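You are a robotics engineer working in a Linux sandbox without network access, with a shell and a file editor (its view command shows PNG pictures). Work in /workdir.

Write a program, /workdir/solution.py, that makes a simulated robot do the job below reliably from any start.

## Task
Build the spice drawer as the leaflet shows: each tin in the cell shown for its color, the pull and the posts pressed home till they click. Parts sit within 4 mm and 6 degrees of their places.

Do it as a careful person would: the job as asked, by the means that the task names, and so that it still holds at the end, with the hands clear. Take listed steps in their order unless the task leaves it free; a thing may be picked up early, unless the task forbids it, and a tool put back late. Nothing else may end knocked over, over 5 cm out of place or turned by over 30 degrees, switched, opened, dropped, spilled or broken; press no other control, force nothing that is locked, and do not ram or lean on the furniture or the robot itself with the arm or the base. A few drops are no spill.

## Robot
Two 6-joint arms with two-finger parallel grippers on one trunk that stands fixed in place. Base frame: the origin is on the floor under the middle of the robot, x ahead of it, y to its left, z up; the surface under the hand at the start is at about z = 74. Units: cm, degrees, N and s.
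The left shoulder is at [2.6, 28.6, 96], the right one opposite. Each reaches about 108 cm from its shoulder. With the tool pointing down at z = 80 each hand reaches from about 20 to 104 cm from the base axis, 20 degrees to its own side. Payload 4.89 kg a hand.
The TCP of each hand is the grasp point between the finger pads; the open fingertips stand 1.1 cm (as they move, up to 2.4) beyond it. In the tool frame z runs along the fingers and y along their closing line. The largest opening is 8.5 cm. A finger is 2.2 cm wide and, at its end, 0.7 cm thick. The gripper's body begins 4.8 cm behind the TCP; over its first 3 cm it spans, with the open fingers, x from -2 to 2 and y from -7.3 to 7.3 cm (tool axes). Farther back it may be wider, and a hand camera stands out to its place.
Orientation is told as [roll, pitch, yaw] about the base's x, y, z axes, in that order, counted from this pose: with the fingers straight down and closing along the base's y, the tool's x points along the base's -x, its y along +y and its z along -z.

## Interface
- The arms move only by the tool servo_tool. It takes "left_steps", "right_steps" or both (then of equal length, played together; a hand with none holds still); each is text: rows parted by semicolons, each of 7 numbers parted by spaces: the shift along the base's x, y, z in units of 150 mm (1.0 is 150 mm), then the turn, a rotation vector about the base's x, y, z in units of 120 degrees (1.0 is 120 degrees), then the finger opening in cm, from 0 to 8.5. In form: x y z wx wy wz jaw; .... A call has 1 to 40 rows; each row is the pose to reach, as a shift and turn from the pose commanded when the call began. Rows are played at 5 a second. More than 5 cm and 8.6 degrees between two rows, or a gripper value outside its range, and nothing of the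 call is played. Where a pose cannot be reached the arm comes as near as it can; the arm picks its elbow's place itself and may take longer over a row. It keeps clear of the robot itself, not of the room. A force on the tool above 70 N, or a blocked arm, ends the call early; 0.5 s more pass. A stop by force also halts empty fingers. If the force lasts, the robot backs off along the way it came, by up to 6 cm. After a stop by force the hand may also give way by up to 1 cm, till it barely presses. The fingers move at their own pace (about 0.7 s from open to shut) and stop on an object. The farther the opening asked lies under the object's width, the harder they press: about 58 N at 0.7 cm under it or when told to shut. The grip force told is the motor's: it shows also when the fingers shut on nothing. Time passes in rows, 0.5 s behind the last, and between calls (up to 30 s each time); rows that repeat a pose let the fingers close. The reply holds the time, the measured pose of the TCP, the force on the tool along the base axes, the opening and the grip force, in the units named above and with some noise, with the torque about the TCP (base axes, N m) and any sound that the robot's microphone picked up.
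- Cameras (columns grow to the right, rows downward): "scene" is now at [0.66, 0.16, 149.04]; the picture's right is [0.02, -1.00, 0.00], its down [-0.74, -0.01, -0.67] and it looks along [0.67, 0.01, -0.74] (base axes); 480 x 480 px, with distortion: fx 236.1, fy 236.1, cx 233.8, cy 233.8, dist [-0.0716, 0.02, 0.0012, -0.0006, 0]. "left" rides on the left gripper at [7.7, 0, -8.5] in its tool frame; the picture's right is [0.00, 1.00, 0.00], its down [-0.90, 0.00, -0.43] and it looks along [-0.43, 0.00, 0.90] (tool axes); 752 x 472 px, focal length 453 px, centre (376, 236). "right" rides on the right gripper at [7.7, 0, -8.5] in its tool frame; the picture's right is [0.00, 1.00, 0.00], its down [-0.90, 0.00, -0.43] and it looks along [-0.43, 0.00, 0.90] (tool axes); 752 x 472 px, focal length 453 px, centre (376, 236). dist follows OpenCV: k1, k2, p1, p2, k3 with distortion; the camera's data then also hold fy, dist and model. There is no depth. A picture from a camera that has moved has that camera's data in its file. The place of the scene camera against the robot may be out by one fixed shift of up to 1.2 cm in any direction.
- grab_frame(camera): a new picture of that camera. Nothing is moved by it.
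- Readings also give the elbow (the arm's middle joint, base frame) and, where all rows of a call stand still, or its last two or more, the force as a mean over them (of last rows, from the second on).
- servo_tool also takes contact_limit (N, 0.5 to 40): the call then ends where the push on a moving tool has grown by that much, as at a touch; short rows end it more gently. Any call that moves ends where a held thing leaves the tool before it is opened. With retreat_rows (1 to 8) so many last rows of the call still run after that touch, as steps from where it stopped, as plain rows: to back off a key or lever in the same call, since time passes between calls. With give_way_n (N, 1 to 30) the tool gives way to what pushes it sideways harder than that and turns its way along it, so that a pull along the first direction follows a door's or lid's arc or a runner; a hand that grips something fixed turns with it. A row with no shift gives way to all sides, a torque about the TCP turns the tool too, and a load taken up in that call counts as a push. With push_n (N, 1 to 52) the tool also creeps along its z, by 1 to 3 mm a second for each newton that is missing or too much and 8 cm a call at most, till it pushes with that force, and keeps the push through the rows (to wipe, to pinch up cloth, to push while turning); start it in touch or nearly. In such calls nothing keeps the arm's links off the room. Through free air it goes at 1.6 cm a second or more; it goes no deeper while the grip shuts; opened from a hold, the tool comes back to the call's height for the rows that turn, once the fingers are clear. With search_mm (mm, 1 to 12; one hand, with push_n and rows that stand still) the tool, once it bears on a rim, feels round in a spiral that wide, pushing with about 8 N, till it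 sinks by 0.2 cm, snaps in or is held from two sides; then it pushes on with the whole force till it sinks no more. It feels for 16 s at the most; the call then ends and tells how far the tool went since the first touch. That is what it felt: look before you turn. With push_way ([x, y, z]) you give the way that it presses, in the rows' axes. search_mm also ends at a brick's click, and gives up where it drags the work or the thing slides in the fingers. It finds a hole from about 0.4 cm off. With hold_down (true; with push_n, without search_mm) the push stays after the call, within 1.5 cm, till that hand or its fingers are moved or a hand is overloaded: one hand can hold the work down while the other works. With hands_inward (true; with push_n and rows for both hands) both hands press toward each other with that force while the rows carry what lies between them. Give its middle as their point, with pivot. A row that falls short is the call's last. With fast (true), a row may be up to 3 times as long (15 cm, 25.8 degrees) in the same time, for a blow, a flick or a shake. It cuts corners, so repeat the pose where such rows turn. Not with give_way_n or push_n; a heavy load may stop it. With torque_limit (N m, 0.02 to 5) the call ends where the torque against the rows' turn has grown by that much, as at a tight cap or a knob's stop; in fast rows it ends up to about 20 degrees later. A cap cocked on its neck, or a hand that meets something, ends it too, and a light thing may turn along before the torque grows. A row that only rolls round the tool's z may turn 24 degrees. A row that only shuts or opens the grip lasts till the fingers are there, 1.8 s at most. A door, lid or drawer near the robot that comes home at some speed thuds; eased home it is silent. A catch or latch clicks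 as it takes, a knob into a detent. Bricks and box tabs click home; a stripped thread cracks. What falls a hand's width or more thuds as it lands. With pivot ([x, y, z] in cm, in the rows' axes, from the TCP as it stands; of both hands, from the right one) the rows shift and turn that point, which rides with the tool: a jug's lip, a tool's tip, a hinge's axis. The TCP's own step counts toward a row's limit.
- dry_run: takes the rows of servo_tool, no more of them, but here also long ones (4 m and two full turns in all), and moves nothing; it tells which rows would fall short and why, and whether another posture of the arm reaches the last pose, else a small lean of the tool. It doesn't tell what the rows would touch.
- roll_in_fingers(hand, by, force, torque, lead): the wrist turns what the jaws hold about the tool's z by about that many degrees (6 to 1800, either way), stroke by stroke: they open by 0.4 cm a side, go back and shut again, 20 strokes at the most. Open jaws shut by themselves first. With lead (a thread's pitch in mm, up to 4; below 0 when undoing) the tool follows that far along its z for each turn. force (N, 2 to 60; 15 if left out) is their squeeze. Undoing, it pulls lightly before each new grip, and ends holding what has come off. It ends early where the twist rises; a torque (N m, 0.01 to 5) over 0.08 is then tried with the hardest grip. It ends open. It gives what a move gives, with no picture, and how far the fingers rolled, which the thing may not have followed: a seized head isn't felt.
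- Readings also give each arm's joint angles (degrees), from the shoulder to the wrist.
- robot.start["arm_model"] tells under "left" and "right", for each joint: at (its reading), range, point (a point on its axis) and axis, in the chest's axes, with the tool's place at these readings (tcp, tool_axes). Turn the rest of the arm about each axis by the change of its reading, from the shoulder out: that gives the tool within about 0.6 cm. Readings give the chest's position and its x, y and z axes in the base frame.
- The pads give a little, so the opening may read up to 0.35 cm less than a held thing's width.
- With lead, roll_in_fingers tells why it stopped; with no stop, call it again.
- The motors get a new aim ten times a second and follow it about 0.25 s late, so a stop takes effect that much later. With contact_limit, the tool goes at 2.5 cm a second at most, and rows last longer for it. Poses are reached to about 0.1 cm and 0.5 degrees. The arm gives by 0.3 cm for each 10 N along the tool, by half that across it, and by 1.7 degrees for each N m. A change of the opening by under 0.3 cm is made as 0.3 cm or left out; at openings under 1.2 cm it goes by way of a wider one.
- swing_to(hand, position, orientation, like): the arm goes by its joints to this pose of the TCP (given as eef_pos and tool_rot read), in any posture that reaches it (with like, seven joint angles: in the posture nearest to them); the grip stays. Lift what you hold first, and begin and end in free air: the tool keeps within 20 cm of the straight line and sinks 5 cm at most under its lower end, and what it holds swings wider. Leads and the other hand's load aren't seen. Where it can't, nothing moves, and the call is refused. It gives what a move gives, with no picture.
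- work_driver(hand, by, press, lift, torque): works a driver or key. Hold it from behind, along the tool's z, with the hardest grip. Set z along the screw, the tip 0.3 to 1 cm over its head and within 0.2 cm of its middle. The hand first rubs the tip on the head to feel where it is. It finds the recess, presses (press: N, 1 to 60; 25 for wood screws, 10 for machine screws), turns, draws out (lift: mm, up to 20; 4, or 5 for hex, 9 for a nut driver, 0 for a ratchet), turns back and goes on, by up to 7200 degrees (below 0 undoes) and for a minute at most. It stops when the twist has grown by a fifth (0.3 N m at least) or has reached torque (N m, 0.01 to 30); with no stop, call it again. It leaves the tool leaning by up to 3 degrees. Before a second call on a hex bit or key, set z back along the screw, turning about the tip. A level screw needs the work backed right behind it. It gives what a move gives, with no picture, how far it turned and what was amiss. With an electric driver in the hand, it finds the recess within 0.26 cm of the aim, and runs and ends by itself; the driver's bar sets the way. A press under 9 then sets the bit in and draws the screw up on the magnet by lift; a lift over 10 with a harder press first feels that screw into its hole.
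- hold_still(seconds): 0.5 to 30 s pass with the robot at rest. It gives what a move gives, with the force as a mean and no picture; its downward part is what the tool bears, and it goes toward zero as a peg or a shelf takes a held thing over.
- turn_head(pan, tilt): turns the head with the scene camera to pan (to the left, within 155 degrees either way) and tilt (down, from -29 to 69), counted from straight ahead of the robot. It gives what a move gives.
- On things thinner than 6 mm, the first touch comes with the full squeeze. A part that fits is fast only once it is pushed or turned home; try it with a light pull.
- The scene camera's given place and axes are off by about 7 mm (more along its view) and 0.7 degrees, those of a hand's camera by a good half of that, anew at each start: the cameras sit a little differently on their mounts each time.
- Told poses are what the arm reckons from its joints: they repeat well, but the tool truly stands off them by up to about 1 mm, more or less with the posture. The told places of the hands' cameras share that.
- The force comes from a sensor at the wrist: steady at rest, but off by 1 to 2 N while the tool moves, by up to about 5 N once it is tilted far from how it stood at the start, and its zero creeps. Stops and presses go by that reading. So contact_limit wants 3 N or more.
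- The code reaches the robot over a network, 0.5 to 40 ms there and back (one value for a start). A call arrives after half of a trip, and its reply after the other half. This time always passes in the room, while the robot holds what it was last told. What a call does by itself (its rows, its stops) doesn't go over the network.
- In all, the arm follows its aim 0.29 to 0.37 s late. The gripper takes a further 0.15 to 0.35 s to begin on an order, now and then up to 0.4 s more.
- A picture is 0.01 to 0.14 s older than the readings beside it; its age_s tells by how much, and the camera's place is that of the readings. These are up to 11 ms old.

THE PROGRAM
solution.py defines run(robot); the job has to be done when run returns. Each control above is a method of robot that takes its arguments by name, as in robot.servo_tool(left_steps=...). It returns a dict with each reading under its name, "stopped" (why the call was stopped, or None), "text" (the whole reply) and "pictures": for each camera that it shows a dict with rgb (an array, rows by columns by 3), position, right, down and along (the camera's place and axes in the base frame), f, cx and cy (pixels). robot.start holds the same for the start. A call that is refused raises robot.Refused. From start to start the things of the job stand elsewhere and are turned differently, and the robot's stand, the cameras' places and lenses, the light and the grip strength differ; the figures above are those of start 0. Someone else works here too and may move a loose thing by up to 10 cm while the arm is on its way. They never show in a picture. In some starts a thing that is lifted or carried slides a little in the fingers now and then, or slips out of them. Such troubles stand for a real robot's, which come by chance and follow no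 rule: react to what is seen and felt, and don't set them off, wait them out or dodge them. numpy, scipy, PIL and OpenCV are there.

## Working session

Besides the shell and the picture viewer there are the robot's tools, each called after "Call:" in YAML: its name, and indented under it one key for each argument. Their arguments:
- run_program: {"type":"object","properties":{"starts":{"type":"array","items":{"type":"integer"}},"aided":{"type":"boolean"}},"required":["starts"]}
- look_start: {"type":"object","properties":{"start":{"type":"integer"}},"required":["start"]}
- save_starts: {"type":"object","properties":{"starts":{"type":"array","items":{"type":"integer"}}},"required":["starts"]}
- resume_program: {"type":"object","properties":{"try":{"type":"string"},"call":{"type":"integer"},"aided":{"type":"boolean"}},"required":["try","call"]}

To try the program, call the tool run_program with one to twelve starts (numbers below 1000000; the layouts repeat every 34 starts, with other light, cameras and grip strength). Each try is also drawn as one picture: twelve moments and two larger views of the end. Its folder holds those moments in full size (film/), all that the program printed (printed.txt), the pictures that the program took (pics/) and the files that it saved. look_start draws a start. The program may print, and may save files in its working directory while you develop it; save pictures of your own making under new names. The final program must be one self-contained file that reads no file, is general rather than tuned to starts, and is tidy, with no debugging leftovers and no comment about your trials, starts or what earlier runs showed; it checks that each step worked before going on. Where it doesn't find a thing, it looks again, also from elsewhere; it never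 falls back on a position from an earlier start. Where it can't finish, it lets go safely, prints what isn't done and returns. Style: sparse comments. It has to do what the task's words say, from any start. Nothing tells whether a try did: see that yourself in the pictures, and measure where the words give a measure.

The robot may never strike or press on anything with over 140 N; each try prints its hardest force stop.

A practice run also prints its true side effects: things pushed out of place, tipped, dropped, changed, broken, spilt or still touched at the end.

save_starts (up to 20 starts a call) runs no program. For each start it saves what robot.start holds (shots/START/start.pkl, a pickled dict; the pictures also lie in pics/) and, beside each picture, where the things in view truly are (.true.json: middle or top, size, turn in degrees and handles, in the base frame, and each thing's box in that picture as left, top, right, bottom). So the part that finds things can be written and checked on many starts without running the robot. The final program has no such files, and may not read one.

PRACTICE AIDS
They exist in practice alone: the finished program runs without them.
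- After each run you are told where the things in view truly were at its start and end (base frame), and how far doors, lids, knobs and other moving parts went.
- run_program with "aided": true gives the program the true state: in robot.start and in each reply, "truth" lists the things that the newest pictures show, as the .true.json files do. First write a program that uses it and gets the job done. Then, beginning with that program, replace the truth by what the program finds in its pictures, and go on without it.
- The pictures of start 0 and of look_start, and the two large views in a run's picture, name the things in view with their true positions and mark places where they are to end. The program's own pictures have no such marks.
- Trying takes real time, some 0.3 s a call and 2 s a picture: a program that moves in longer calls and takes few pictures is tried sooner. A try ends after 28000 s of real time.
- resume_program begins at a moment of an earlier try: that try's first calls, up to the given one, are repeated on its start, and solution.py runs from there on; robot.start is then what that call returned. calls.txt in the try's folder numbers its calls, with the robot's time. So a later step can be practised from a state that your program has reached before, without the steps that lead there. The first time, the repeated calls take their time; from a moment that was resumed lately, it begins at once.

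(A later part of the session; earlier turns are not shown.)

```bash
cd /workdir; cat src/40_arm.py src/50_plan.py
```

```text
# ---------------------------------------------------------------- arms

UPPER_ARM, FOREARM, SHOULDER_OUT, WRIST_OUT, WRIST_LINK, HAND_LENGTH = 42.5, 39.2, 13.8, 13.4, 10.0, 24.2
WIDE = 8.5


def fingertip(jaw):
    """How far the fingertips stand beyond the TCP at this opening."""
    return 2.4 - 5.7 * (1 - np.sqrt(1 - ((jaw / 2 - 0.6) / 5.7) ** 2))


@lru_cache(maxsize=None)
def hand_spheres(jaw):
    """Spheres (x, y, z, radius) that fill the gripper, in the tool frame."""
    tip, half = fingertip(jaw), jaw / 2
    out = []
    for s in (1, -1):
        out += [(x, s * (half + 0.35), tip - z, 0.35) for x in (-0.75, -0.25, 0.25, 0.75)
                for z in (0.35, 0.9, 1.5, 2.2, 3.0)]
        out += [(0, s * (half + 0.8), tip - z, 0.7) for z in (1.3, 2.0, 2.7)]
        out += [(x, s * (half + y), tip - z, 0.8) for x in (-0.6, 0.6)
                for y, z in ((1.0, 4.0), (2.1, 4.2), (3.1, 4.7))]
        knuckle, root = np.array([half + 3.0, tip - 4.8]), np.array([5.4, -7.5])
        for k in (0.25, 0.5, 0.75, 1.0):
            y, z = knuckle + k * (root - knuckle)
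            out += [(0, s * y, z, 1.4), (0, s * (y - 2.4), z, 2.0)]
    out += [(0, 0, -z, 4.2) for z in (9.5, 12, 15, 18, 21, 24, 27)]
    out += [(8.2, 0, -9.3, 2.2), (5.5, 0, -10.5, 1.4), (-4.4, 0, -8.0, 1.8), (-4.4, 0, -10.0, 1.8)]
    return np.array(out)


class Arm:
    def __init__(self, robot, name):
        self.robot, self.name = robot, name
        self.side = 1 if name == "left" else -1
        self.base = np.add(robot.start["chest position"], robot.start["arm_model"][name]["point"][0])
        self.ranges = np.array(robot.start["arm_model"][name]["range"])[[0, 1, 3, 4, 5, 6]]
        self.camera = Camera(robot.start, name)
        self.jaw, self.clicks = WIDE, 0
        self.read(robot.start)

    def read(self, reply):
        roll, pitch, yaw = reply[self.name + "_tool_rot"]
        self.now = tool(reply[self.name + "_eef_pos"], yaw, pitch, roll)
        self.force = np.array(reply[self.name + "_contact_force"])
        self.torque = np.array(reply[self.name + "_wrist_torque"])
        self.width = reply[self.name + "_gripper_width"]
        self.stopped, self.text = reply["stopped"], reply["text"]
        self.clicks += any(line.startswith("heard") and ("snap" in line or "click" in line) for line in self.text.splitlines())

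    def posture(self, T):
        """The arm at a tool pose: cm of stretch to spare, the tool's unwrapped yaw and the links as spheres."""
        along = T[:3, 2]
        wrist = T[:3, 3] - HAND_LENGTH * along - self.base
        radius = np.hypot(wrist[0], wrist[1])
        if radius < WRIST_OUT + 6:
            return None
        heading = np.arctan2(wrist[1], wrist[0]) + self.side * np.arcsin(WRIST_OUT / radius)
        ahead = np.array([np.cos(heading), np.sin(heading), 0])
        left = np.array([-ahead[1], ahead[0], 0])
        link = np.array([-along[2] * left[1], along[2] * left[0], along[0] * left[1] - along[1] * left[0]])
        if np.linalg.norm(link) < 0.3:
            return None
        link /= np.linalg.norm(link)
        end = wrist - WRIST_LINK * link
        stretch = np.hypot(end @ ahead, end[2])
        spare = UPPER_ARM + FOREARM - stretch
        if spare < 0.2 or stretch < 14:
            return None
        elbow = np.arccos((stretch ** 2 - UPPER_ARM ** 2 - FOREARM ** 2) / (2 * UPPER_ARM * FOREARM))
        lift = np.arctan2(end @ ahead, end[2]) - np.arctan2(FOREARM * np.sin(elbow), UPPER_ARM + FOREARM * np.cos(elbow))
        spin = np.arctan2(-T[:3, 1] @ link, -T[:3, 0] @ link)
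        joints = np.degrees([-self.side * heading, lift, elbow, lift + elbow + np.arctan2(link[2], link @ ahead),
                             np.arccos(self.side * along @ left), spin])
        if np.any(joints < self.ranges[:, 0] + 1) or np.any(joints > self.ranges[:, 1] - 3):
            return None
        yaw = angles(T @ DOWN)[0]
        yaw += 360 * round((np.degrees(heading + spin) - yaw) / 360)
        out = self.side * left
        bend = UPPER_ARM * (np.sin(lift) * ahead + np.array([0, 0, np.cos(lift)]))
        fore = end + (WRIST_OUT - 0.7) * out
        links = [(wrist, end - 2 * link, 4.3, 3), (end, fore + 1.7 * out, 4.3, 4), (fore, bend - 0.7 * out, 4.5, 8),
                 (bend + out, bend - (SHOULDER_OUT + 1) * out, 6, 3), (bend - SHOULDER_OUT * out, -SHOULDER_OUT * out, 6, 6)]
        spheres = [(*(self.base + a + (b - a) * k / n), r) for a, b, r, n in links for k in range(n + 1)]
        return spare, yaw, np.array(spheres)

    def spheres(self):
        hand, posture = hand_spheres(self.jaw), self.posture(self.now)
        hand = np.c_[apply(self.now, hand[:, :3]), hand[:, 3]][hand[:, 3] > 0.5]
        return np.r_[hand, posture[2]] if posture else hand

    def line(self, A, B, step=4.0, turn=7.0):
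        """Poses from A to B that turn the way the wrist can."""
        ends = []
        for T in (A, B):
            euler, posture = angles(T @ DOWN), self.posture(T)
            euler[0] = posture[1] if posture else np.nan
            ends.append(np.r_[T[:3, 3], euler])
        a, b = ends
        if np.isnan(a[3] + b[3]):
            a[3] = angles(A @ DOWN)[0]
            b[3] = a[3] + wrap(angles(B @ DOWN)[0] - a[3])
        d = b - a
        n = max(1, int(np.ceil(max(np.linalg.norm(d[:3]) / step, np.linalg.norm(d[3:]) / turn) - 1e-6)))
        return [tool((a + d * k / n)[:3], *(a + d * k / n)[3:]) for k in range(1, n + 1)]

    def rows(self, poses, jaw):
        out = []
        for T in poses:
            turn = Rotation.from_matrix(T[:3, :3] @ self.now[:3, :3].T).as_rotvec(degrees=True)
            out.append(" ".join("%.6f" % v for v in (*(T[:3, 3] - self.now[:3, 3]) / 15, *turn / 120, jaw)))
        return {self.name + "_steps": "; ".join(out)}

    def play(self, poses, jaw=None, **options):
        """Plays the poses as rows; tells whether the last one was reached without a stop."""
        self.jaw = self.jaw if jaw is None else jaw
        while poses:
            far = [gap(self.now, T)[1] > 165 for T in poses[:40]] + [True]
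            n = max(1, far.index(True))
            self.read(self.robot.servo_tool(**self.rows(poses[:n], self.jaw), **options))
            trace(self, poses[n - 1], options)  #dev
            distance, angle = gap(self.now, poses[n - 1])
            if self.stopped or distance > 0.6 or angle > 2.5:
                return False
            poses = poses[n:]
        return True

    def move(self, T, jaw=None, step=4.0, rest=0, **options):
        return self.play(self.line(self.now, T, step) + [T] * rest, jaw, **options)

    def grip(self, jaw):
        self.play([self.now] * 4, jaw)

    def look(self):
        view = View(self.robot.grab_frame(camera=self.name)["pictures"][self.name], self.camera, max(0.0, self.width))
        note_view(view)  #dev
        return view

    def nudge(self, *shifts):
        """Goes through these shifts from the pose last commanded; gives the force and torque at rest."""
        self.play([shifted(self.now, by) for by in shifts + shifts[-1:] * 2])
        return np.r_[self.force, self.torque]

    def settle(self, goal):
        """Moves to the goal as nearly as the arm's steps of 0.1 cm and 0.5 degrees allow."""
        unit = np.repeat([0.1, 0.5], 3)
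        for _ in range(3):
            wanted = np.r_[goal[:3, 3] - self.now[:3, 3], untwist(goal @ inv(self.now))[3:]]
            if np.all(np.abs(wanted) < 0.62 * unit):
                return
            turned = twist(np.rint(wanted / unit) * unit) @ shifted(self.now, -self.now[:3, 3])
            self.move(shifted(turned, self.now[:3, 3]), step=1, rest=1)

    def lower(self, z, limit, step=0.3):
        """Goes straight down to this height or to a touch; tells whether it got there."""
        end = raised(self.now, z - self.now[2, 3])
        return self.play(self.line(self.now, end, step), contact_limit=limit)

    def press(self, most, free, travel=0.5):
        """Pushes down in steps until a click, this force or the end of the travel, and comes up out of the push.

        Gives the height at which the tool then stands.
        """
        clicks, floor = self.clicks, self.now[2, 3] - travel
        for _ in range(9):
            push = self.force[2] - free[2]
            if self.clicks > clicks or push > most - 2 or self.now[2, 3] < floor:
                break
            self.nudge(np.array([0, 0, -np.clip((most - push) / 25, 0.1, 0.45)]))
            note("  press", round(self.now[2, 3] - floor - travel, 2), self.force - free, self.clicks - clicks)  #dev
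        for _ in range(6):
            push = self.force[2] - free[2]
            if push < 4:
                break
            self.nudge(np.array([0, 0, max(0.1, push / 30)]))
        return self.now[2, 3]
# ---------------------------------------------------------------- planning

CARRY_Z = 88.0
LOOK_TILTS = [(pitch, roll) for pitch in (20, 10, 0, -12, -25, -40) for roll in (0, -12, 12, -25, 25, -38, 38)]


class Planner:
    """Judges poses of one arm, with the points of what it holds (tool frame), and finds ways between them."""

    def __init__(self, arm, other, walls, things, load=np.zeros((0, 3))):
        self.arm, self.walls, self.things = arm, Solids(walls), Solids(things)
        self.load = np.c_[load, np.zeros(len(load))]
        self.other = np.zeros((0, 4)) if other is None else other.spheres()

    def room(self, T, jaw):
        """The room left to walls and the other arm, and that to loose things."""
        posture = self.arm.posture(T)
        if posture is None:
            return -np.inf, -np.inf
        spare, _, links = posture
        hand = np.r_[hand_spheres(jaw), self.load]
        body = np.r_[np.c_[apply(T, hand[:, :3]), hand[:, 3]], links]
        points, radii = body[:, :3], body[:, 3]
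        apart = np.linalg.norm(points[:, None] - self.other[:, :3], axis=2) - radii[:, None] - self.other[:, 3]
        fixed = min(spare - 1.0, (self.walls.distance(points) - radii).min(), apart.min(initial=np.inf) - 4)
        slack = np.where(radii > 1.5, 0.6, 0)
        return fixed, (self.things.distance(points) - radii - slack).min()

    def free(self, T, jaw, margin=0.0):
        fixed, loose = self.room(T, jaw)
        return fixed >= 0 and loose >= margin

    def through(self, start, stops, jaw, least):
        path, at = [], start
        for stop in stops:
            if max(gap(at, stop)) > 0.05:
                path += self.arm.line(at, stop, 4.6, 8.0)
            at = stop
        for before, T in zip([start] + path, path):
            for k in (0.5, 1):
                if np.any(np.less(self.room(blend(before, T, k), jaw), least)):
                    return None
        return path or [at]

    def lowest(self, T, jaw):
        hand = np.r_[hand_spheres(jaw), self.load]
        return np.min(apply(T, hand[:, :3])[:, 2] - hand[:, 3])

    def route(self, start, goal, jaw, tries=200):
        """Poses from the start to the goal, over the top of all loose things where the arm reaches, or None."""
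        ends = np.array([self.room(start, jaw), self.room(goal, jaw)])
        if ends[1, 0] < -0.3:
            return None
        if not np.isfinite(ends[0, 0]):
            return self.arm.line(start, goal)
        least = np.minimum(ends.min(0) - 0.15, (0, 2))
        lifts = [max(0, CARRY_Z - self.lowest(T, jaw)) for T in (start, goal)]
        near = gap(start, goal)[0] < 8 and gap(start, goal)[1] < 25
        plans = [[]] * int(near) + [[raised(start, lifts[0] * k + more), raised(goal, lifts[1] * k + more)]
                               for k, more in ((1, 0), (1, 4), (0.5, 0), (1, 9))]
        random = np.random.default_rng(0)
        yaws = sorted(self.arm.posture(T)[1] for T in (start, goal))
        for k in range(tries):
            heading, reach = np.radians(random.uniform(-15, 70)) * -self.arm.side, random.uniform(45, 78)
            place = self.arm.base + reach * np.array([np.cos(heading), np.sin(heading), 0])
            if k % 3 < 2:
                place = (place + start[:3, 3] + goal[:3, 3]) / 3
            middle = tool((*place[:2], 90), random.uniform(yaws[0] - 15, yaws[1] + 15))
            middle = raised(middle, CARRY_Z - self.lowest(middle, jaw) + random.uniform(0, 3 + k / 15))
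            up, down = (raised(T, lift * random.uniform(0, 1) ** 0.5) for T, lift in zip((start, goal), lifts))
            plans.append([up, middle, down])
        for stops in plans:
            path = all(self.arm.posture(T) for T in stops) and self.through(start, stops + [goal], jaw, least)
            if path:
                return path
        return None

    def viewpoints(self, target, distance, yaw, sight=None, spread=(0, -25, 25, -55, 55, -90, 90, -130, 130)):
        """Free tool poses that aim the camera at the target, the best first; sight is the way to look along."""
        sight = (0, 0, -1) if sight is None else sight
        choices = []
        for turn, (pitch, roll) in itertools.product(spread, LOOK_TILTS):
            T = tool((0, 0, 0), yaw + turn, pitch, roll)
            eye = T @ MOUNT
            off = np.degrees(np.arccos(np.clip(eye[:3, 2] @ sight, -1, 1)))
            cost = off + 0.3 * abs(turn) + 0.5 * abs(pitch) + 0.3 * abs(roll)
            choices.append((cost, shifted(T, target - distance * eye[:3, 2] - eye[:3, 3])))
        return (T for _, T in sorted(choices, key=lambda c: c[0]) if self.free(T, WIDE, 2.5))


class Handling:
    """How a kind of part is taken and put in.

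    width: between the pads. depth: of the fingertips under its top. entry: how far above its seat it first meets
    the drawer. lift: how deep it stands in its rest. offsets: of the grip along it, with their costs.
    gaps: beside each finger. drops: how far above its seat it may be let go.
    """

    def __init__(self, width, depth, entry, lift, offsets, leans, turns, gaps=(0.8, 0.5), drops=(0,), click=False):
        self.width, self.depth, self.entry, self.lift, self.offsets = width, depth, entry, lift, offsets
        self.leans, self.turns, self.gaps, self.drops, self.click = leans, turns, gaps, drops, click

    def grips(self, is_round):
        """Tool poses in the part's frame with their costs, the cheapest first."""
        grips = [(cost + abs(lean) * (0.12 if lean > 0 else 0.16),
                  pose(yaw=yaw) @ tool((offset, 0, 1.0 - self.depth), 0, lean) @ pose((0, 0, 1.0 - fingertip(self.width))))
                 for offset, cost in self.offsets for lean in self.leans for yaw in range(0, 360, 15 if is_round else 180)]
        return sorted(grips, key=lambda g: g[0])


def hooks(jaw):
    """Tool poses with the sides of the fingers against an edge along x, to draw it towards -y."""
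    for lean in (30, 20, 40, 48, 55, -20, -30):
        way = np.sign(lean)
        yield tool((0, 0, 0), -90 * way, lean) @ pose((1.1 * way, 0, 0.9 - fingertip(jaw)))


def presses():
    """Tool poses in a part's frame with a shut fingertip on the middle of its top."""
    for lean, yaw in itertools.product((0, 12, 24), range(0, 360, 30)):
        yield tool((0, 0, 0), yaw, lean) @ pose((0.9 * bool(lean), 0.3, -fingertip(0)))


ANY_TURN = tuple(range(0, 360, 15))
HANDLING = {
    LONG: Handling(0.6, 2.5, 5.4, 1.8, ((0, 0), (2.5, 0.7), (5, 1.5), (8.3, 3), (10, 4), (11.7, 6)),
                   (0, 8, 15, 22, 30, 38, 46, 54), (0, 180), drops=(0, 1, 2)),
    SHORT: Handling(0.6, 2.4, 5.4, 1.8, ((-5.5, 0), (0, 1.5), (5.8, 2.5)), (0, 10, -10, 20, -20, 30, 40), (0, 180)),
    FRONT: Handling(1.8, 3.4, 5.1, 2.0, ((0, 0), (-5, 3), (5, 3)), (0, 10, -10, 20, -20, 30), (0,)),
    PULL: Handling(3.8, 1.25, 1.7, 0.3, ((0, 0), (2, 2)), (0, 10, -10, 20, -20, 30, 40), (0,), gaps=(1.0, 0.6), click=True),
    POST: Handling(1.4, 3.3, 1.4, 1.2, ((0, 0),), (0, 8, -8, 16, -16, 24, -24, 32, -32), ANY_TURN, gaps=(0.7, 0.45), click=True),
    RAIL: Handling(1.4, 1.3, 1.2, 0.4, ((-4.4, 0), (0, 2), (4.4, 4)), (0, 10, -10, 20, -20, 30), (0, 180), gaps=(0.6, 0.4)),
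    **{tin: Handling(5.6, 1.9, 5.4, 0.3, ((0, 0),), (0, 10, -10, 20, -20, 30, -30, 40), ANY_TURN, gaps=(1.1, 0.6), drops=(0, 0.6))
       for tin in TINS.values()}}
```

```bash
cd /workdir; cat src/60_bench.py
```

```text
# ---------------------------------------------------------------- what stands where

STOCK = {FRONT: 1, **{tin: 1 for tin in TINS.values()}, SHORT: 3, LONG: 2, POST: 4, RAIL: 2, PULL: 1}
NO_LOAD = np.zeros((0, 3))


class Missing(Trouble):
    """A part is not where it was thought to be."""


class Thing:
    """home is where it stood at first, seat its pose in the box's frame once it is fitted."""

    def __init__(self, shape, T):
        self.shape, self.pose, self.home, self.seat = shape, T, T, None

    @property
    def rest(self):
        return self.home, RESTS.get(self.shape, [])


def turned_like(T, old):
    """Of a pose and its half turn, the one nearer to an earlier pose."""
    return T if T[:3, 0] @ old[:3, 0] > 0 else T @ pose(yaw=180)


class Bench:
    """Knows the table and the things on it, and gets the arms about."""

    def __init__(self, robot):
        self.arms = [Arm(robot, "right"), Arm(robot, "left")]
        self.table = find_table(robot.start["pictures"]["scene"])
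        self.things, self.views, self.table_doubt = [], [], 4.0
        self.box = self.leaflet = self.plan = self.busy = None

    def other(self, arm):
        return self.arms[arm is self.arms[0]]

    def stock(self, shape):
        return [t for t in self.things if t.shape is shape and t.seat is None]

    def seated(self, shape):
        return [t for t in self.things if t.shape is shape and t.seat is not None]

    def placed(self, *skip):
        return [(t.pose, t.shape.solids) for t in self.things if t not in skip]

    def around(self, *skip):
        return self.placed(*skip) + [t.rest for t in self.things]

    def planner(self, arm, skip=(), load=NO_LOAD, alone=False):
        room = TABLE.solids + [block((-150, 60), (self.table_doubt - 61.9, -90), (-74, 150)), block((36, 70), (-90, 150), (-74, 150))]
        leaflet, half = (self.table @ pose((6, 0, 0)), 40) if self.leaflet is None else (self.leaflet, 22)
        walls = [(self.table, room), (leaflet @ pose(pitch=30), [block((-0.7, 4), (-half, half), (0, 30.5))]),
                 (np.eye(4), [block((-10, 21), (-57, 57), (0, 81))])]
        things = self.placed(*skip) + [t.rest for t in self.things if t not in skip or not len(load)]
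        if self.plan is None:
            things.append((self.table, [block((-35, 35), (-60, 60), (0, 13))]))
        return Planner(arm, None if alone else self.other(arm), walls, things, load)

    def set_box(self, T):
        self.box.pose = T
        for thing in self.things:
            if thing.seat is not None:
                thing.pose = T @ thing.seat

    # ---- getting about

    def go(self, arm, goals, planner, jaw=WIDE, holding=False):
        """Takes the arm to the first of the goals that it finds a way to."""
        for goal in itertools.islice(goals, 4):
            path = planner.route(arm.now, goal, jaw if holding else max(jaw, arm.width))
            if path:
                if arm.play(path + [goal], None if holding else jaw):
                    return True
                if arm.stopped and not holding:
                    self.table_doubt += 1.0
                    raise Trouble("the %s arm met something" % arm.name)
                return False
        return False

    def park(self, arm):
        planner = self.planner(arm)
        goals = (tool((x, arm.side * y, 106), arm.side * yaw)
                 for x, y in ((40, 42), (44, 34), (44, 24)) for yaw in (0, -30, 30, -60, 60))
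        return self.go(arm, (T for T in goals if planner.free(T, WIDE, 2)), planner)

    def use(self, arm):
        """Sends the other arm out of the way."""
        if self.busy is not arm:
            self.park(self.other(arm))
        self.busy = arm

    def nearest_arms(self, point):
        return sorted(self.arms, key=lambda a: np.linalg.norm(point[:2] - a.base[:2]) - 8 * (a is self.busy))

    def view_of(self, arm, target, distance, yaw=None, **options):
        self.use(arm)
        planner = self.planner(arm)
        yaw = angles(self.table)[0] if yaw is None else yaw
        return arm.look() if self.go(arm, planner.viewpoints(target, distance, yaw, **options), planner) else None

    # ---- looking

    def survey(self, shift=0.0):
        spots = [apply(self.table, (x + shift / 2, y + shift, 2)) for x, y in
                 ((-14, -42), (10, -42), (10, -14), (-14, -14), (-14, 14), (10, 14), (10, 42), (-14, 42))]
        for spot in spots:
            for arm in self.arms if spot[1] < 0 else self.arms[::-1]:
                view = self.view_of(arm, spot, 42)
                if view:
                    view.tone = table_tone(view, self.table)
                    self.views.append(view)
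                    break
        for arm in self.arms:
            arm.camera.tone = np.median([v.tone for v in self.views if v.camera is arm.camera] or [v.tone for v in self.views], axis=0)

    def find_all(self, shape, count, others):
        for shift in (7, -7, None):
            poses = find(shape, count, self.views, self.table, (34, 59), others)
            if len(poses) == count:
                return poses
            if shift:
                self.survey(shift)
        raise Trouble("the %s was not found" % shape.name)

    def calibrate(self, arm, around):
        """Corrects the arm's camera on the box; gives the close views."""
        centre, close = self.box.pose[:3, 3], []
        heading = np.degrees(np.arctan2(*(centre - arm.base)[1::-1]))
        for turn, distance in ((110, 30), (40, 26), (-40, 34), (-110, 30))[::arm.side]:
            close.append(self.view_of(arm, centre, distance, heading + turn, spread=(0, -15, 15, -30, 30, -50, 50)))
        close = [v for v in close if v]
        for views in (close + [v for v in self.views if v.camera is arm.camera], close):
            box, used = calibrate(arm.camera, self.box.pose, views, around)
            if len([v for v in close if v in used]) >= min(3, max(len(close), 1)):
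                self.box.pose = box
                note("calibrated", arm.name, arm.camera.error, len(used), box[:3, 3], angles(box))  #dev
                return close
            arm.camera.error = np.zeros(7)
            found = find(BOX, 1, close[-2:], self.box.pose, (14, 14), [])
            self.box.pose = found[0] if found else self.box.pose
        return []

    def turn_right_way(self, thing, views):
        """Settles which way round a part stands, with more looks from its sides where that isn't plain."""
        for side in (30, 210, 120, 300, 70, 250, None):
            around = self.around(thing)
            thing.pose, margin = which_way(thing.shape, thing.pose, views, around)
            thing.home = thing.pose
            note("which way", thing.shape.name, angles(thing.pose)[0], margin)  #dev
            if margin > 9 or side is None:
                return
            arm, yaw = self.nearest_arms(thing.pose[:3, 3])[0], np.degrees(np.arctan2(thing.pose[1, 3], thing.pose[0, 3])) + side - 60
            view = self.view_of(arm, thing.pose[:3, 3] - (0, 0, 2), 27, yaw, sight=apply(pose(yaw=yaw), (0.64, 0, -0.77)))
            if view:
                views = views + [view]
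                thing.pose = Fit(thing.shape, thing.pose, [view], (0.7, 0.7, 0, 0, 0, 2), around).pose

    def read_leaflet(self):
        ahead = self.table[:3, :3] @ (0.82, 0, -0.57)
        views = [v for v in self.views if abs(apply(inv(self.table), v.hand[:3, 3])[1]) < 25]
        for y, distance in ((-4, 36), (-12, 32), (4, 32), (-18, 38), (12, 38)):
            target = apply(self.table, (16, y, 7)) if self.leaflet is None else apply(self.leaflet, on_sheet(10.5 + y / 4, 6))
            view = self.view_of(self.nearest_arms(target)[0], target, distance, sight=ahead)
            if view:
                views.append(view)
                self.leaflet = find_leaflet(views, self.table, self.placed())
                plan = self.leaflet is not None and read_plan(view, self.leaflet)
                if plan:
                    return plan
        raise Trouble("the leaflet could not be read")

    def look_round(self):
        self.survey()
        self.box = Thing(BOX, self.find_all(BOX, 1, [])[0])
        front = find(FRONT, 1, self.views, self.table, (34, 59), [])
        close = []
        for arm in sorted(self.arms, key=lambda a: a is not self.busy):
            around = [(T, FRONT.solids) for T in front]
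            close += self.calibrate(arm, around) or self.calibrate(arm, around)
        self.things = [self.box]
        for shape, count in STOCK.items():
            if shape is POST:
                rack = Thing(POST_RACK, self.find_all(POST_RACK, 1, self.things)[0])
                self.things += [rack] + [Thing(POST, rack.pose @ pose((x, 0, 4.8))) for x in (-6.3, -2.1, 2.1, 6.3)]
            else:
                self.things += [Thing(shape, T) for T in self.find_all(shape, count, self.things)]
        fit = Fit(TABLE, self.table, self.views, (4.5, 4.5, 0, 0, 0, 2.5), self.placed())
        note("table q %.2f n %d" % (fit.quality, fit.seen), fit.pose[:2, 3], angles(fit.pose)[0].round(1), untwist(inv(self.table) @ fit.pose), fit.doubt)  #dev
        if fit.quality > 0.3:
            self.table, self.table_doubt = fit.pose, self.table_doubt - 4
        for t in self.things: note(t.shape.name, t.pose[:3, 3], angles(t.pose)[0].round(1))  #dev
        self.plan = self.read_leaflet()
        note(self.plan, "leaflet", untwist(inv(self.table) @ self.leaflet))  #dev
        self.turn_right_way(self.box, close)
        for shape in (FRONT, PULL):
            self.turn_right_way(self.stock(shape)[0], self.views + close)
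        pickle.dump((self.table, self.leaflet, [(t.shape.name, t.pose) for t in self.things]), open("bench.pkl", "wb"))  #dev

    def look_again(self, shape):
        """Finds the loose parts of this shape anew."""
        self.views = []
        self.survey()
        parts = self.stock(shape)
        others = [t for t in self.things if t not in parts]
        if shape is POST:
            rack = self.stock(POST_RACK)[0]
            others.remove(rack)
            change = turned_like(self.find_all(POST_RACK, 1, others)[0], rack.pose) @ inv(rack.pose)
            for thing in parts + [rack]:
                thing.pose = thing.home = change @ thing.home
            return
        for part, T in zip(parts, self.find_all(shape, len(parts), others)):
            part.pose = part.home = T
            if shape.period == 360:
                self.turn_right_way(part, self.views)

    def sight(self, thing, view):
        """Corrects a standing thing's pose by a close view."""
        around, turn = self.around(thing), 4 * bool(thing.shape.period)
        fit = Fit(thing.shape, thing.pose, [view], (2 if turn else 1.2, 1.2, 0, 0, 0, turn), around)
        colour = colour_share(thing.shape, fit.pose, [view], around)  #dev
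        note("sight", thing.shape.name, view.number, "q %.2f n %d col %.2f" % (fit.quality, fit.seen, colour), untwist(inv(thing.pose) @ fit.pose)[[0, 1, 5]])  #dev
        if fit.quality < 0.3 or fit.seen < 15:
            raise Missing("the %s is not where it was" % thing.shape.name)
        if thing.home is thing.pose:
            thing.home = fit.pose
        thing.pose = fit.pose
```

```bash
cd /workdir; cat src/70_job.py
```

```text
# ---------------------------------------------------------------- the job

HOVER = 8.0
REST_PLAY = (4.3, 20.0)
SWEEPS = [(0, 0.3), (0.15, 0.3), (-0.3, 0.3), (0.45, 0.4), (-0.6, 0.4)]


class Move:
    """One way to fit a part: the arm, the tool's pose in the part's frame, and the part's pose in the box's frame."""

    def __init__(self, cost, arm, part, grip, seat, jaw, drop):
        self.cost, self.arm, self.part, self.grip, self.seat, self.jaw, self.drop = cost, arm, part, grip, seat, jaw, drop
        self.shape, self.how = part.shape, HANDLING[part.shape]

    @property
    def holding(self):
        return self.arm.jaw == 0 and abs(self.arm.width - self.how.width + 0.1) < 0.35


class Draw:
    """One way to slide a part across its length, by two fingers behind one side; with skew it turns by so much."""

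    def __init__(self, part, side, skew, distance):
        self.part, self.skew, self.distance = part, skew, distance
        self.jaw = WIDE if part.shape in RESTS else 3.0
        self.lever = (self.jaw / 2 + 0.5) * np.sign(skew)
        self.edge = pose(yaw=side) @ pose((-0.5 * self.lever, part.shape.high[1], 0))
        self.start = part.pose @ self.edge

    def change(self, distance):
        return self.start @ pose(yaw=self.skew) @ pose((0, -distance, 0)) @ inv(self.start)

    def stops(self, hook):
        frame = self.part.pose @ self.edge @ pose(yaw=self.skew)
        return [frame @ shifted(hook, (self.lever, y, z))
                for y, z in ((0.6, HOVER), (0.6, 2), (0.6, 0), (-self.distance, 0))]


class Job(Bench):
    def __init__(self, robot):
        super().__init__(robot)
        self.drawn = dict.fromkeys(STOCK, np.eye(4))

    # ---- choosing a grip

    @staticmethod
    def judge(planner, T, how, gaps, drops, hover):
        """Cost, wrist yaw, opening and drop for the fingers round a part at this pose, or None if they don't fit."""
        if not planner.arm.posture(T) or not planner.free(raised(T, hover), how.width + 2 * gaps[0], 0.1):
            return None
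        for drop, (k, side) in itertools.product(drops, enumerate(gaps)):
            jaw = how.width + 2 * side
            rooms = np.array([planner.room(raised(T, drop + up), jaw) for up in (0, hover / 2)]).min(0)
            if rooms[0] >= 0 and rooms[1] >= 0.1:
                spare, yaw, _ = planner.arm.posture(raised(T, hover))
                return 2 * drop + k + 3 * max(0, 0.6 - rooms[1]) + 0.5 * max(0, 5 - spare), yaw, jaw, drop
        return None

    def moves(self, shape, seat, parts):
        """Ways for either arm to take one of the parts and put it in the seat, the best first."""
        how, found = HANDLING[shape], []
        for arm, part in itertools.product(self.arms, parts):
            planner, puts = self.planner(arm, [part], alone=True), {}
            for cost, grip in how.grips(not shape.period):
                cost += 0.6 * (arm is not self.busy)
                if len(found) > 8 and cost > min(m.cost for m in found) + 1:
                    break
                take = self.judge(planner, part.pose @ grip, how, how.gaps, (0,), HOVER)
                for turn in how.turns if take else ():
                    goal = self.box.pose @ seat @ pose(yaw=turn) @ grip
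                    key = tuple(np.round(goal.ravel(), 2) + 0)
                    if key not in puts:
                        puts[key] = self.judge(planner, goal, how, (0.35,), how.drops, how.entry + 4)
                    if puts[key]:
                        total = cost + take[0] + puts[key][0] + abs(take[1] - puts[key][1]) / 90
                        found.append(Move(total, arm, part, grip, seat @ pose(yaw=turn), take[2], puts[key][3]))
        return sorted(found, key=lambda m: m.cost)

    def carrier(self, move, alone=False):
        load = apply(inv(move.grip), move.shape.outline((50, 0, 0))[:, 0])
        return self.planner(move.arm, [move.part], load[::len(load) // 60 + 1], alone)

    def choose(self, shape, seat):
        moves = self.moves(shape, seat, self.stock(shape))
        if (not moves or moves[0].cost > 8.5) and self.draw_near(shape, seat, moves[0].cost if moves else np.inf):
            moves = self.moves(shape, seat, self.stock(shape))
        for move in moves[:4] + moves[4::len(moves) // 12 + 1]:
            start = raised(move.part.pose @ move.grip, move.how.lift + 1.5)
            goal = raised(self.box.pose @ move.seat @ move.grip, move.how.entry + 2.5)
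            if self.carrier(move, alone=True).route(start, goal, move.how.width, 60):
                note("chose", shape.name, move.arm.name, round(move.cost, 1), "grip", move.grip[:3, 3], angles(move.grip @ DOWN), "put", angles(goal @ DOWN), round(move.jaw, 1), move.drop)  #dev
                return move
        raise Trouble("no arm can bring the %s to its place" % shape.name)

    # ---- drawing a far part nearer

    def move_stock(self, shape, change):
        for thing in self.things:
            if thing.shape is shape:
                thing.home = change @ thing.home
                thing.pose = thing.home if thing.seat is None else thing.pose

    def draws(self, shape, seat):
        """The cost of fitting a part after each way to draw it along, with that way."""
        group = [t for t in self.things if t.shape is shape]
        empty = [t for t in self.stock(POST_RACK) if not self.stock(POST)]
        full = Solids(self.placed(*group, *empty) + [t.rest for t in self.things if t not in group and t.seat is None])
        light = Solids([(t.pose, t.shape.solids) for t in empty] + [t.rest for t in self.things if t not in group])
        solids = [(t.home, s) for t in group for s in RESTS.get(shape, []) + shape.solids * (t.seat is None)]
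        footprint = np.concatenate([apply(T, [s[:3] + s[3:6] * (u, v, -1) for u in np.linspace(-1, 1, 9) for v in (-1, 1)])
                                    for T, s in solids]) + (0, 0, 0.5)
        distances, skews = (np.arange(1.2, 5.5, 0.6), (0, 15, -15)) if shape in RESTS else (np.arange(2.0, 21, 2), (0, 10, -10, 32, -32))
        middle = shifted(group[0].home, (group[-1].home - group[0].home)[:3, 3] / 2)
        before = [(t.pose, t.home) for t in group]
        for part, side, skew in itertools.product(self.stock(shape), (0, 180), skews):
            tight = 1.5
            for distance in distances:
                draw = Draw(part, side, skew, distance)
                points = apply(draw.change(distance), footprint)
                astray = np.greater(gap(draw.change(distance) @ middle, inv(self.drawn[shape]) @ middle), REST_PLAY).any()
                if full.distance(points).min() < 0.1 or (astray if shape in RESTS else light.distance(points).min() < 0.5):
                    break
                self.move_stock(shape, draw.change(distance))
                moves = self.moves(shape, seat, [part])
                for thing, was in zip(group, before):
                    thing.pose, thing.home = was
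                if moves:
                    yield moves[0].cost + 0.1 * distance + tight + bool(skew) + (light.distance(points).min() < 0), draw
                    tight /= 2

    def draw_near(self, shape, seat, cost):
        """Hooks a part that is hard to reach and slides it, with its rest, to where it is easier; tells whether it did."""
        if not shape.period or any(t.pose is not t.home for t in self.stock(shape)):
            return False
        for new_cost, draw in sorted(self.draws(shape, seat), key=lambda d: d[0]):
            for hook, arm in itertools.product(hooks(draw.jaw), self.nearest_arms(draw.part.pose[:3, 3])):
                planner, stops = self.planner(arm, [draw.part], alone=True), draw.stops(hook)
                if new_cost < cost - 1.5 and all(min(planner.room(T, draw.jaw)) > -0.25 for T in stops):
                    note("draw", shape.name, arm.name, draw.distance, round(cost, 1), round(new_cost, 1), angles(stops[0] @ DOWN), draw.skew)  #dev
                    self.use(arm)
                    if self.go(arm, stops[:1], self.planner(arm), draw.jaw):
                        self.pull_along(arm, draw, hook)
                        return True
        return False

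    def pull_along(self, arm, draw, hook):
        self.sight(draw.part, arm.look())
        _, above, behind, end = draw.stops(hook)
        way = (end - behind)[:3, 3] / gap(end, behind)[0]
        arm.move(above, step=1.5, rest=1)
        if arm.move(behind, step=0.4, contact_limit=5):
            arm.move(end, step=0.4, contact_limit=10)
            slid = max(0, draw.distance - gap(arm.now, end)[0])
            self.move_stock(draw.part.shape, draw.change(slid))
            self.drawn[draw.part.shape] = draw.change(slid) @ self.drawn[draw.part.shape]
            arm.move(shifted(arm.now, -0.7 * way), step=0.5)
        arm.move(raised(arm.now, 6), step=1.2)

    # ---- taking a part

    def take(self, move):
        arm, part, how = move.arm, move.part, move.how
        self.use(arm)
        planner = self.planner(arm)
        hovers = (raised(part.pose @ move.grip, HOVER + more) for more in (4, 2, 0))
        if not self.go(arm, (T for T in hovers if planner.free(T, WIDE, 0.3)), planner):
            if not self.go(arm, [raised(part.pose @ move.grip, HOVER)], planner, move.jaw):
                raise Trouble("no way to the " + part.shape.name)
        self.sight(part, arm.look())
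        goal = part.pose @ move.grip
        if np.any(np.less(self.planner(arm, [part]).room(goal, move.jaw), (-0.5, -0.25))):
            raise Trouble("no room for the fingers at the " + part.shape.name)
        arm.move(raised(goal, how.depth + 1.5), move.jaw, step=1.5, rest=1)
        if not arm.play(arm.line(arm.now, goal, 0.5) + [goal], contact_limit=5):
            raise Missing("the fingers met something at the " + part.shape.name)
        arm.grip(0)
        if not move.holding:
            raise Missing("the fingers missed the " + part.shape.name)
        move.grip = inv(part.pose) @ arm.now
        self.in_hand(move, arm.look())  #dev
        arm.move(raised(arm.now, (how.lift if part.pose is part.home else how.entry) + 1.5), step=0.8)
        self.check_hold(move)

    @staticmethod
    def check_hold(move):
        if not move.holding:
            raise Missing("the %s slipped out of the fingers" % move.shape.name)

    def in_hand(self, move, view):
        """The pose of the held part."""
        shape = move.shape
        guess, turn = view.hand @ inv(move.grip), bool(shape.period)
        fit = Fit(shape, guess, [view], (0.1, 0.25, 0, 0, 0, 0.6 * turn), spread=(0.01 if turn else 0.1, 0.1, 0.01, 0, 0, 0.2 * turn))
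        loose = Fit(shape, guess, [view], (1.5, 0.25, 1.5, 0, 8, 0.5 * turn))  #dev
        note("in hand", view.number, "q %.2f n %d" % (fit.quality, fit.seen), untwist(inv(guess) @ fit.pose)[[0, 1, 5]], "loose %.2f" % loose.quality, untwist(inv(guess) @ loose.pose)[[0, 2, 4]])  #dev
        return fit.pose

    def carry(self, move, goals):
        planner = self.carrier(move)
        there = self.go(move.arm, goals, planner, move.how.width, holding=True)
        self.check_hold(move)
        if not there:
            raise Trouble("no way on with the " + move.shape.name)

    def let_go(self, move):
        arm = move.arm
        arm.grip(move.how.width + 0.7)
        arm.move(raised(arm.now, move.how.depth + 1), step=1)
        arm.move(raised(arm.now, 5), WIDE, step=1.2, rest=1)

    def put_back(self, move):
        """Stands the held part where it came from."""
        arm, part, lift = move.arm, move.part, move.how.lift
        self.carry(move, [raised(part.home @ move.grip, lift + 2)])
        view = arm.look()
        goal = part.home @ inv(self.in_hand(move, view)) @ view.hand
        arm.move(raised(goal, lift + 0.5), step=0.5, contact_limit=5)
        if part.shape in RESTS or part.shape is POST:
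            self.ease_in(arm, goal, lift, part.home)
        arm.lower(goal[2, 3] - 0.3, 5)
        part.pose = part.home
        self.let_go(move)

    # ---- putting it in

    def find_box(self, move):
        """Carries the part to where the camera sees much of the box, and finds the box from there."""
        arm, planner = move.arm, self.carrier(move)
        above = raised(self.box.pose @ move.seat @ move.grip, move.how.entry + 2.5)
        inward = np.r_[self.box.pose[:2, 3] - above[:2, 3], 0]
        inward *= min(0.7, 8 / max(np.linalg.norm(inward), 1))
        up = np.array([0, 0, max(2, CARRY_Z - planner.lowest(above, move.how.width))])
        peeks = (shifted(above, a * inward + b * up) for a, b in ((1, 1), (0.5, 1), (0, 1), (1, 0.5), (0, 0.5), (0, 0)))
        self.carry(move, (T for T in peeks if planner.free(T, move.how.width, 0.3)))
        view = arm.look()
        held = [(self.in_hand(move, view), move.shape.solids)]
        for wide in (False, True):
            for T in find(BOX, 1, [view], self.box.pose, (13, 13), []) if wide else [self.box.pose]:
                self.set_box(turned_like(T, self.box.pose))
                fit = Fit(BOX, self.box.pose, [view], (1, 1, 0.15, 0, 0, 2), self.placed(self.box, move.part) + held, (1, 1, 0.04, 0, 0, 2))
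                note("box", "q %.2f n %d" % (fit.quality, fit.seen), untwist(inv(self.box.pose) @ fit.pose)[[0, 1, 2, 5]], fit.doubt[[0, 1, 2, 5]])  #dev
                if fit.quality > 0.5 and fit.seen > 25:
                    return self.set_box(fit.pose)
        raise Trouble("the box is not where it was")

    def aim(self, move):
        """Looks at the drawer and the held part from close by; gives the tool's pose with the part in its seat."""
        view = move.arm.look()
        held = self.in_hand(move, view)
        base = self.seated(FRONT)[0] if move.shape is PULL else self.box
        around = self.placed(base, move.part) + [(held, move.shape.solids)]
        fit = Fit(base.shape, base.pose, [view], (0.3, 0.3, 0.1, 0, 0, 0.5), around, (0.06, 0.06, 0.02, 0, 0, 0.12))
        note("base", "q %.2f n %d" % (fit.quality, fit.seen), untwist(inv(base.pose) @ fit.pose)[[0, 1, 2, 5]], fit.doubt[[0, 1, 2, 5]])  #dev
        if fit.quality > 0.5 and fit.seen > 25:
            self.set_box(fit.pose @ inv(base.pose) @ self.box.pose)
        return self.box.pose @ move.seat @ inv(held) @ view.hand

    @staticmethod
    def ease_in(arm, goal, entry, frame):
        """Lowers a part through its entry by feel: it follows chamfers and sweeps over a rim that it lands on."""
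        axes, enough = frame[:3, :3], min(0.6, entry / 2)
        free, load, sweeps = arm.nudge(np.zeros(3)), np.zeros(6), 0
        for _ in range(30):
            force, depth = load[:3] @ axes, goal[2, 3] + entry - arm.now[2, 3]
            note("  depth %.2f" % depth, "at", (arm.now[:3, 3] - goal[:3, 3]) @ axes[:, :2], "F", force, "M", load[3:] @ axes)  #dev
            if force[2] < 1.5 and depth > enough:
                return True
            if force[2] < 1.5:
                shifts = [(0, 0, -0.2 if depth > -0.3 else -0.3)]
            elif np.hypot(*force[:2]) > max(1.0, 0.5 * force[2]):
                shifts = [(*(0.1 * force[:2] / np.hypot(*force[:2])), 0)]
            elif depth > enough:
                return True
            elif sweeps < len(SWEEPS):
                along, across = SWEEPS[sweeps]
                side = np.r_[np.arange(0.1, across + 0.01, 0.1), across, np.arange(across - 0.1, -0.01, -0.1)]
                shifts = [(along, y, 0) for y in np.r_[0, side, -side]]
                sweeps += 1
                note("  sweep", along, across)  #dev
            else:
                return False
            load = arm.nudge(*(axes @ by for by in shifts)) - free
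        return False

    def insert(self, move):
        """One try to get the held part into its place; gives how far above its seat it stands and the free force."""
        arm, how = move.arm, move.how
        self.find_box(move)
        aside = self.box.pose[:3, 0] * (-0.4 if move.shape is FRONT else 0)
        goal = shifted(self.box.pose @ move.seat @ move.grip, aside)
        self.carry(move, [raised(goal, how.entry + 2.5)])
        arm.move(raised(goal, how.entry + (1.3 if move.shape is FRONT else 0.8)), step=0.5, rest=2, contact_limit=6)
        goal = self.aim(move)
        if move.shape is FRONT:
            arm.move(raised(shifted(goal, aside), how.entry + 0.4), step=0.5, rest=1)
        arm.settle(raised(goal, how.entry + 0.4))
        free = arm.force
        if self.ease_in(arm, goal, how.entry, self.box.pose @ move.seat):
            arm.lower(goal[2, 3] + move.drop - 0.15, 10)
        self.check_hold(move)
        left = arm.now[2, 3] - goal[2, 3]
        note("  left", round(left, 2))  #dev
        return left, free

    def put(self, move):
        arm, part, how = move.arm, move.part, move.how
        clicks = arm.clicks
        for _ in range(3):
            left, free = self.insert(move)
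            if left < move.drop + max(0.4, how.entry / 4):
                break
            arm.move(raised(arm.now, how.entry + 2.5 - left), step=0.8, rest=1)
        else:
            raise Trouble("the %s would not go in" % part.shape.name)
        if how.click and arm.clicks == clicks:
            arm.press(48, free, left + 0.4)
        part.seat = move.seat
        self.set_box(self.box.pose)
        self.let_go(move)
        view = arm.look()
        fit = Fit(part.shape, part.pose, [view], (0.4, 0.3, 1.0, 0, 2, 1 * bool(part.shape.period)), self.placed(part))
        note("seated", view.number, "q %.2f n %d" % (fit.quality, fit.seen), untwist(inv(part.pose) @ fit.pose))  #dev
        if arm.clicks == clicks if how.click else abs(left) > 0.2 or fit.quality < 0.3:
            self.press_home(part, arm)

    def press_home(self, part, arm):
        """Presses on the part's top with a fingertip, and so feels whether it is home."""
        how, planner = HANDLING[part.shape], self.planner(arm, [part])
        spots = (part.pose @ T for T in presses())
        spots = sorted((T for T in spots if planner.free(T, 0, 0.1) and planner.free(raised(T, 6), WIDE, 0.3)),
                       key=lambda T: 4 * gap(T, tool(T[:3, 3], angles(T @ DOWN)[0]))[1] + gap(T, arm.now)[1])
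        if not self.go(arm, (raised(T, 6) for T in spots), self.planner(arm), 0):
            raise Trouble("the %s can't be pressed home" % part.shape.name)
        top, clicks, free = arm.now[2, 3] - 6, arm.clicks, arm.nudge(np.zeros(3))
        arm.lower(top - 0.6, 5, step=0.4)
        left = arm.press(50 if how.click else 15, free[:3], arm.now[2, 3] - top + 0.5) - top
        note("  pressed home", round(left, 2), arm.clicks - clicks)  #dev
        arm.move(raised(arm.now, 6), step=1.2)
        if abs(left) > 0.3 and arm.clicks == clicks:
            part.pose, part.seat = raised(part.pose, max(left, 0)), None
            raise (Trouble if left > 0 else Missing)("the %s is not home" % part.shape.name)

    # ---- the steps

    def steps(self):
        front = pose((-15.48, 0, 6.0), -90)
        yield from ((LONG, pose((0, y, 0))) for y in ROWS)
        yield from ((SHORT, pose((x, 0, 0), 90)) for x in COLUMNS)
        yield FRONT, front
        yield PULL, front @ pose((0, -0.69, -0.05))
        yield from ((TINS[colour], pose((*self.plan[colour], 2.4))) for colour in TINS)
        yield from ((POST, pose((x, y, 4.8))) for x, y in HOLES)
        yield from ((RAIL, pose((0, y, 4.6))) for y in (-10.4, 10.4))

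    def free_hand(self, move):
        """After a trouble, leaves the hand empty and above the things."""
        arm = move.arm
        if move.holding:
            self.put_back(move)
        elif self.planner(arm).lowest(arm.now, arm.width) < CARRY_Z - 4:
            arm.grip(max(arm.width, move.jaw))
            arm.move(raised(arm.now, 6), step=1.2)

    def fit(self, shape, seat):
        for tries_left in (3, 2, 1, 0):
            move = None
            try:
                move = self.choose(shape, seat)
                self.take(move)
                return self.put(move)
            except Trouble as trouble:
                note("TROUBLE", trouble)  #dev
                if move:
                    self.free_hand(move)
                if not tries_left:
                    raise
                if isinstance(trouble, Missing) or move is None:
                    self.look_again(shape)

    def build(self):
        self.look_round()
        for shape, seat in self.steps():
            note("=====", shape.name)  #dev
            self.fit(shape, seat)


def run(robot):
    job = Job(robot)
    try:
        job.build()
        print("The spice drawer is built.")
    except Trouble as trouble:
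        left = [shape.name for shape, count in STOCK.items() for _ in range(count - len(job.seated(shape)))]
        print("Stopped: %s. Not fitted: %s." % (trouble, ", ".join(left)))
    for arm in job.arms:
        job.park(arm)
```

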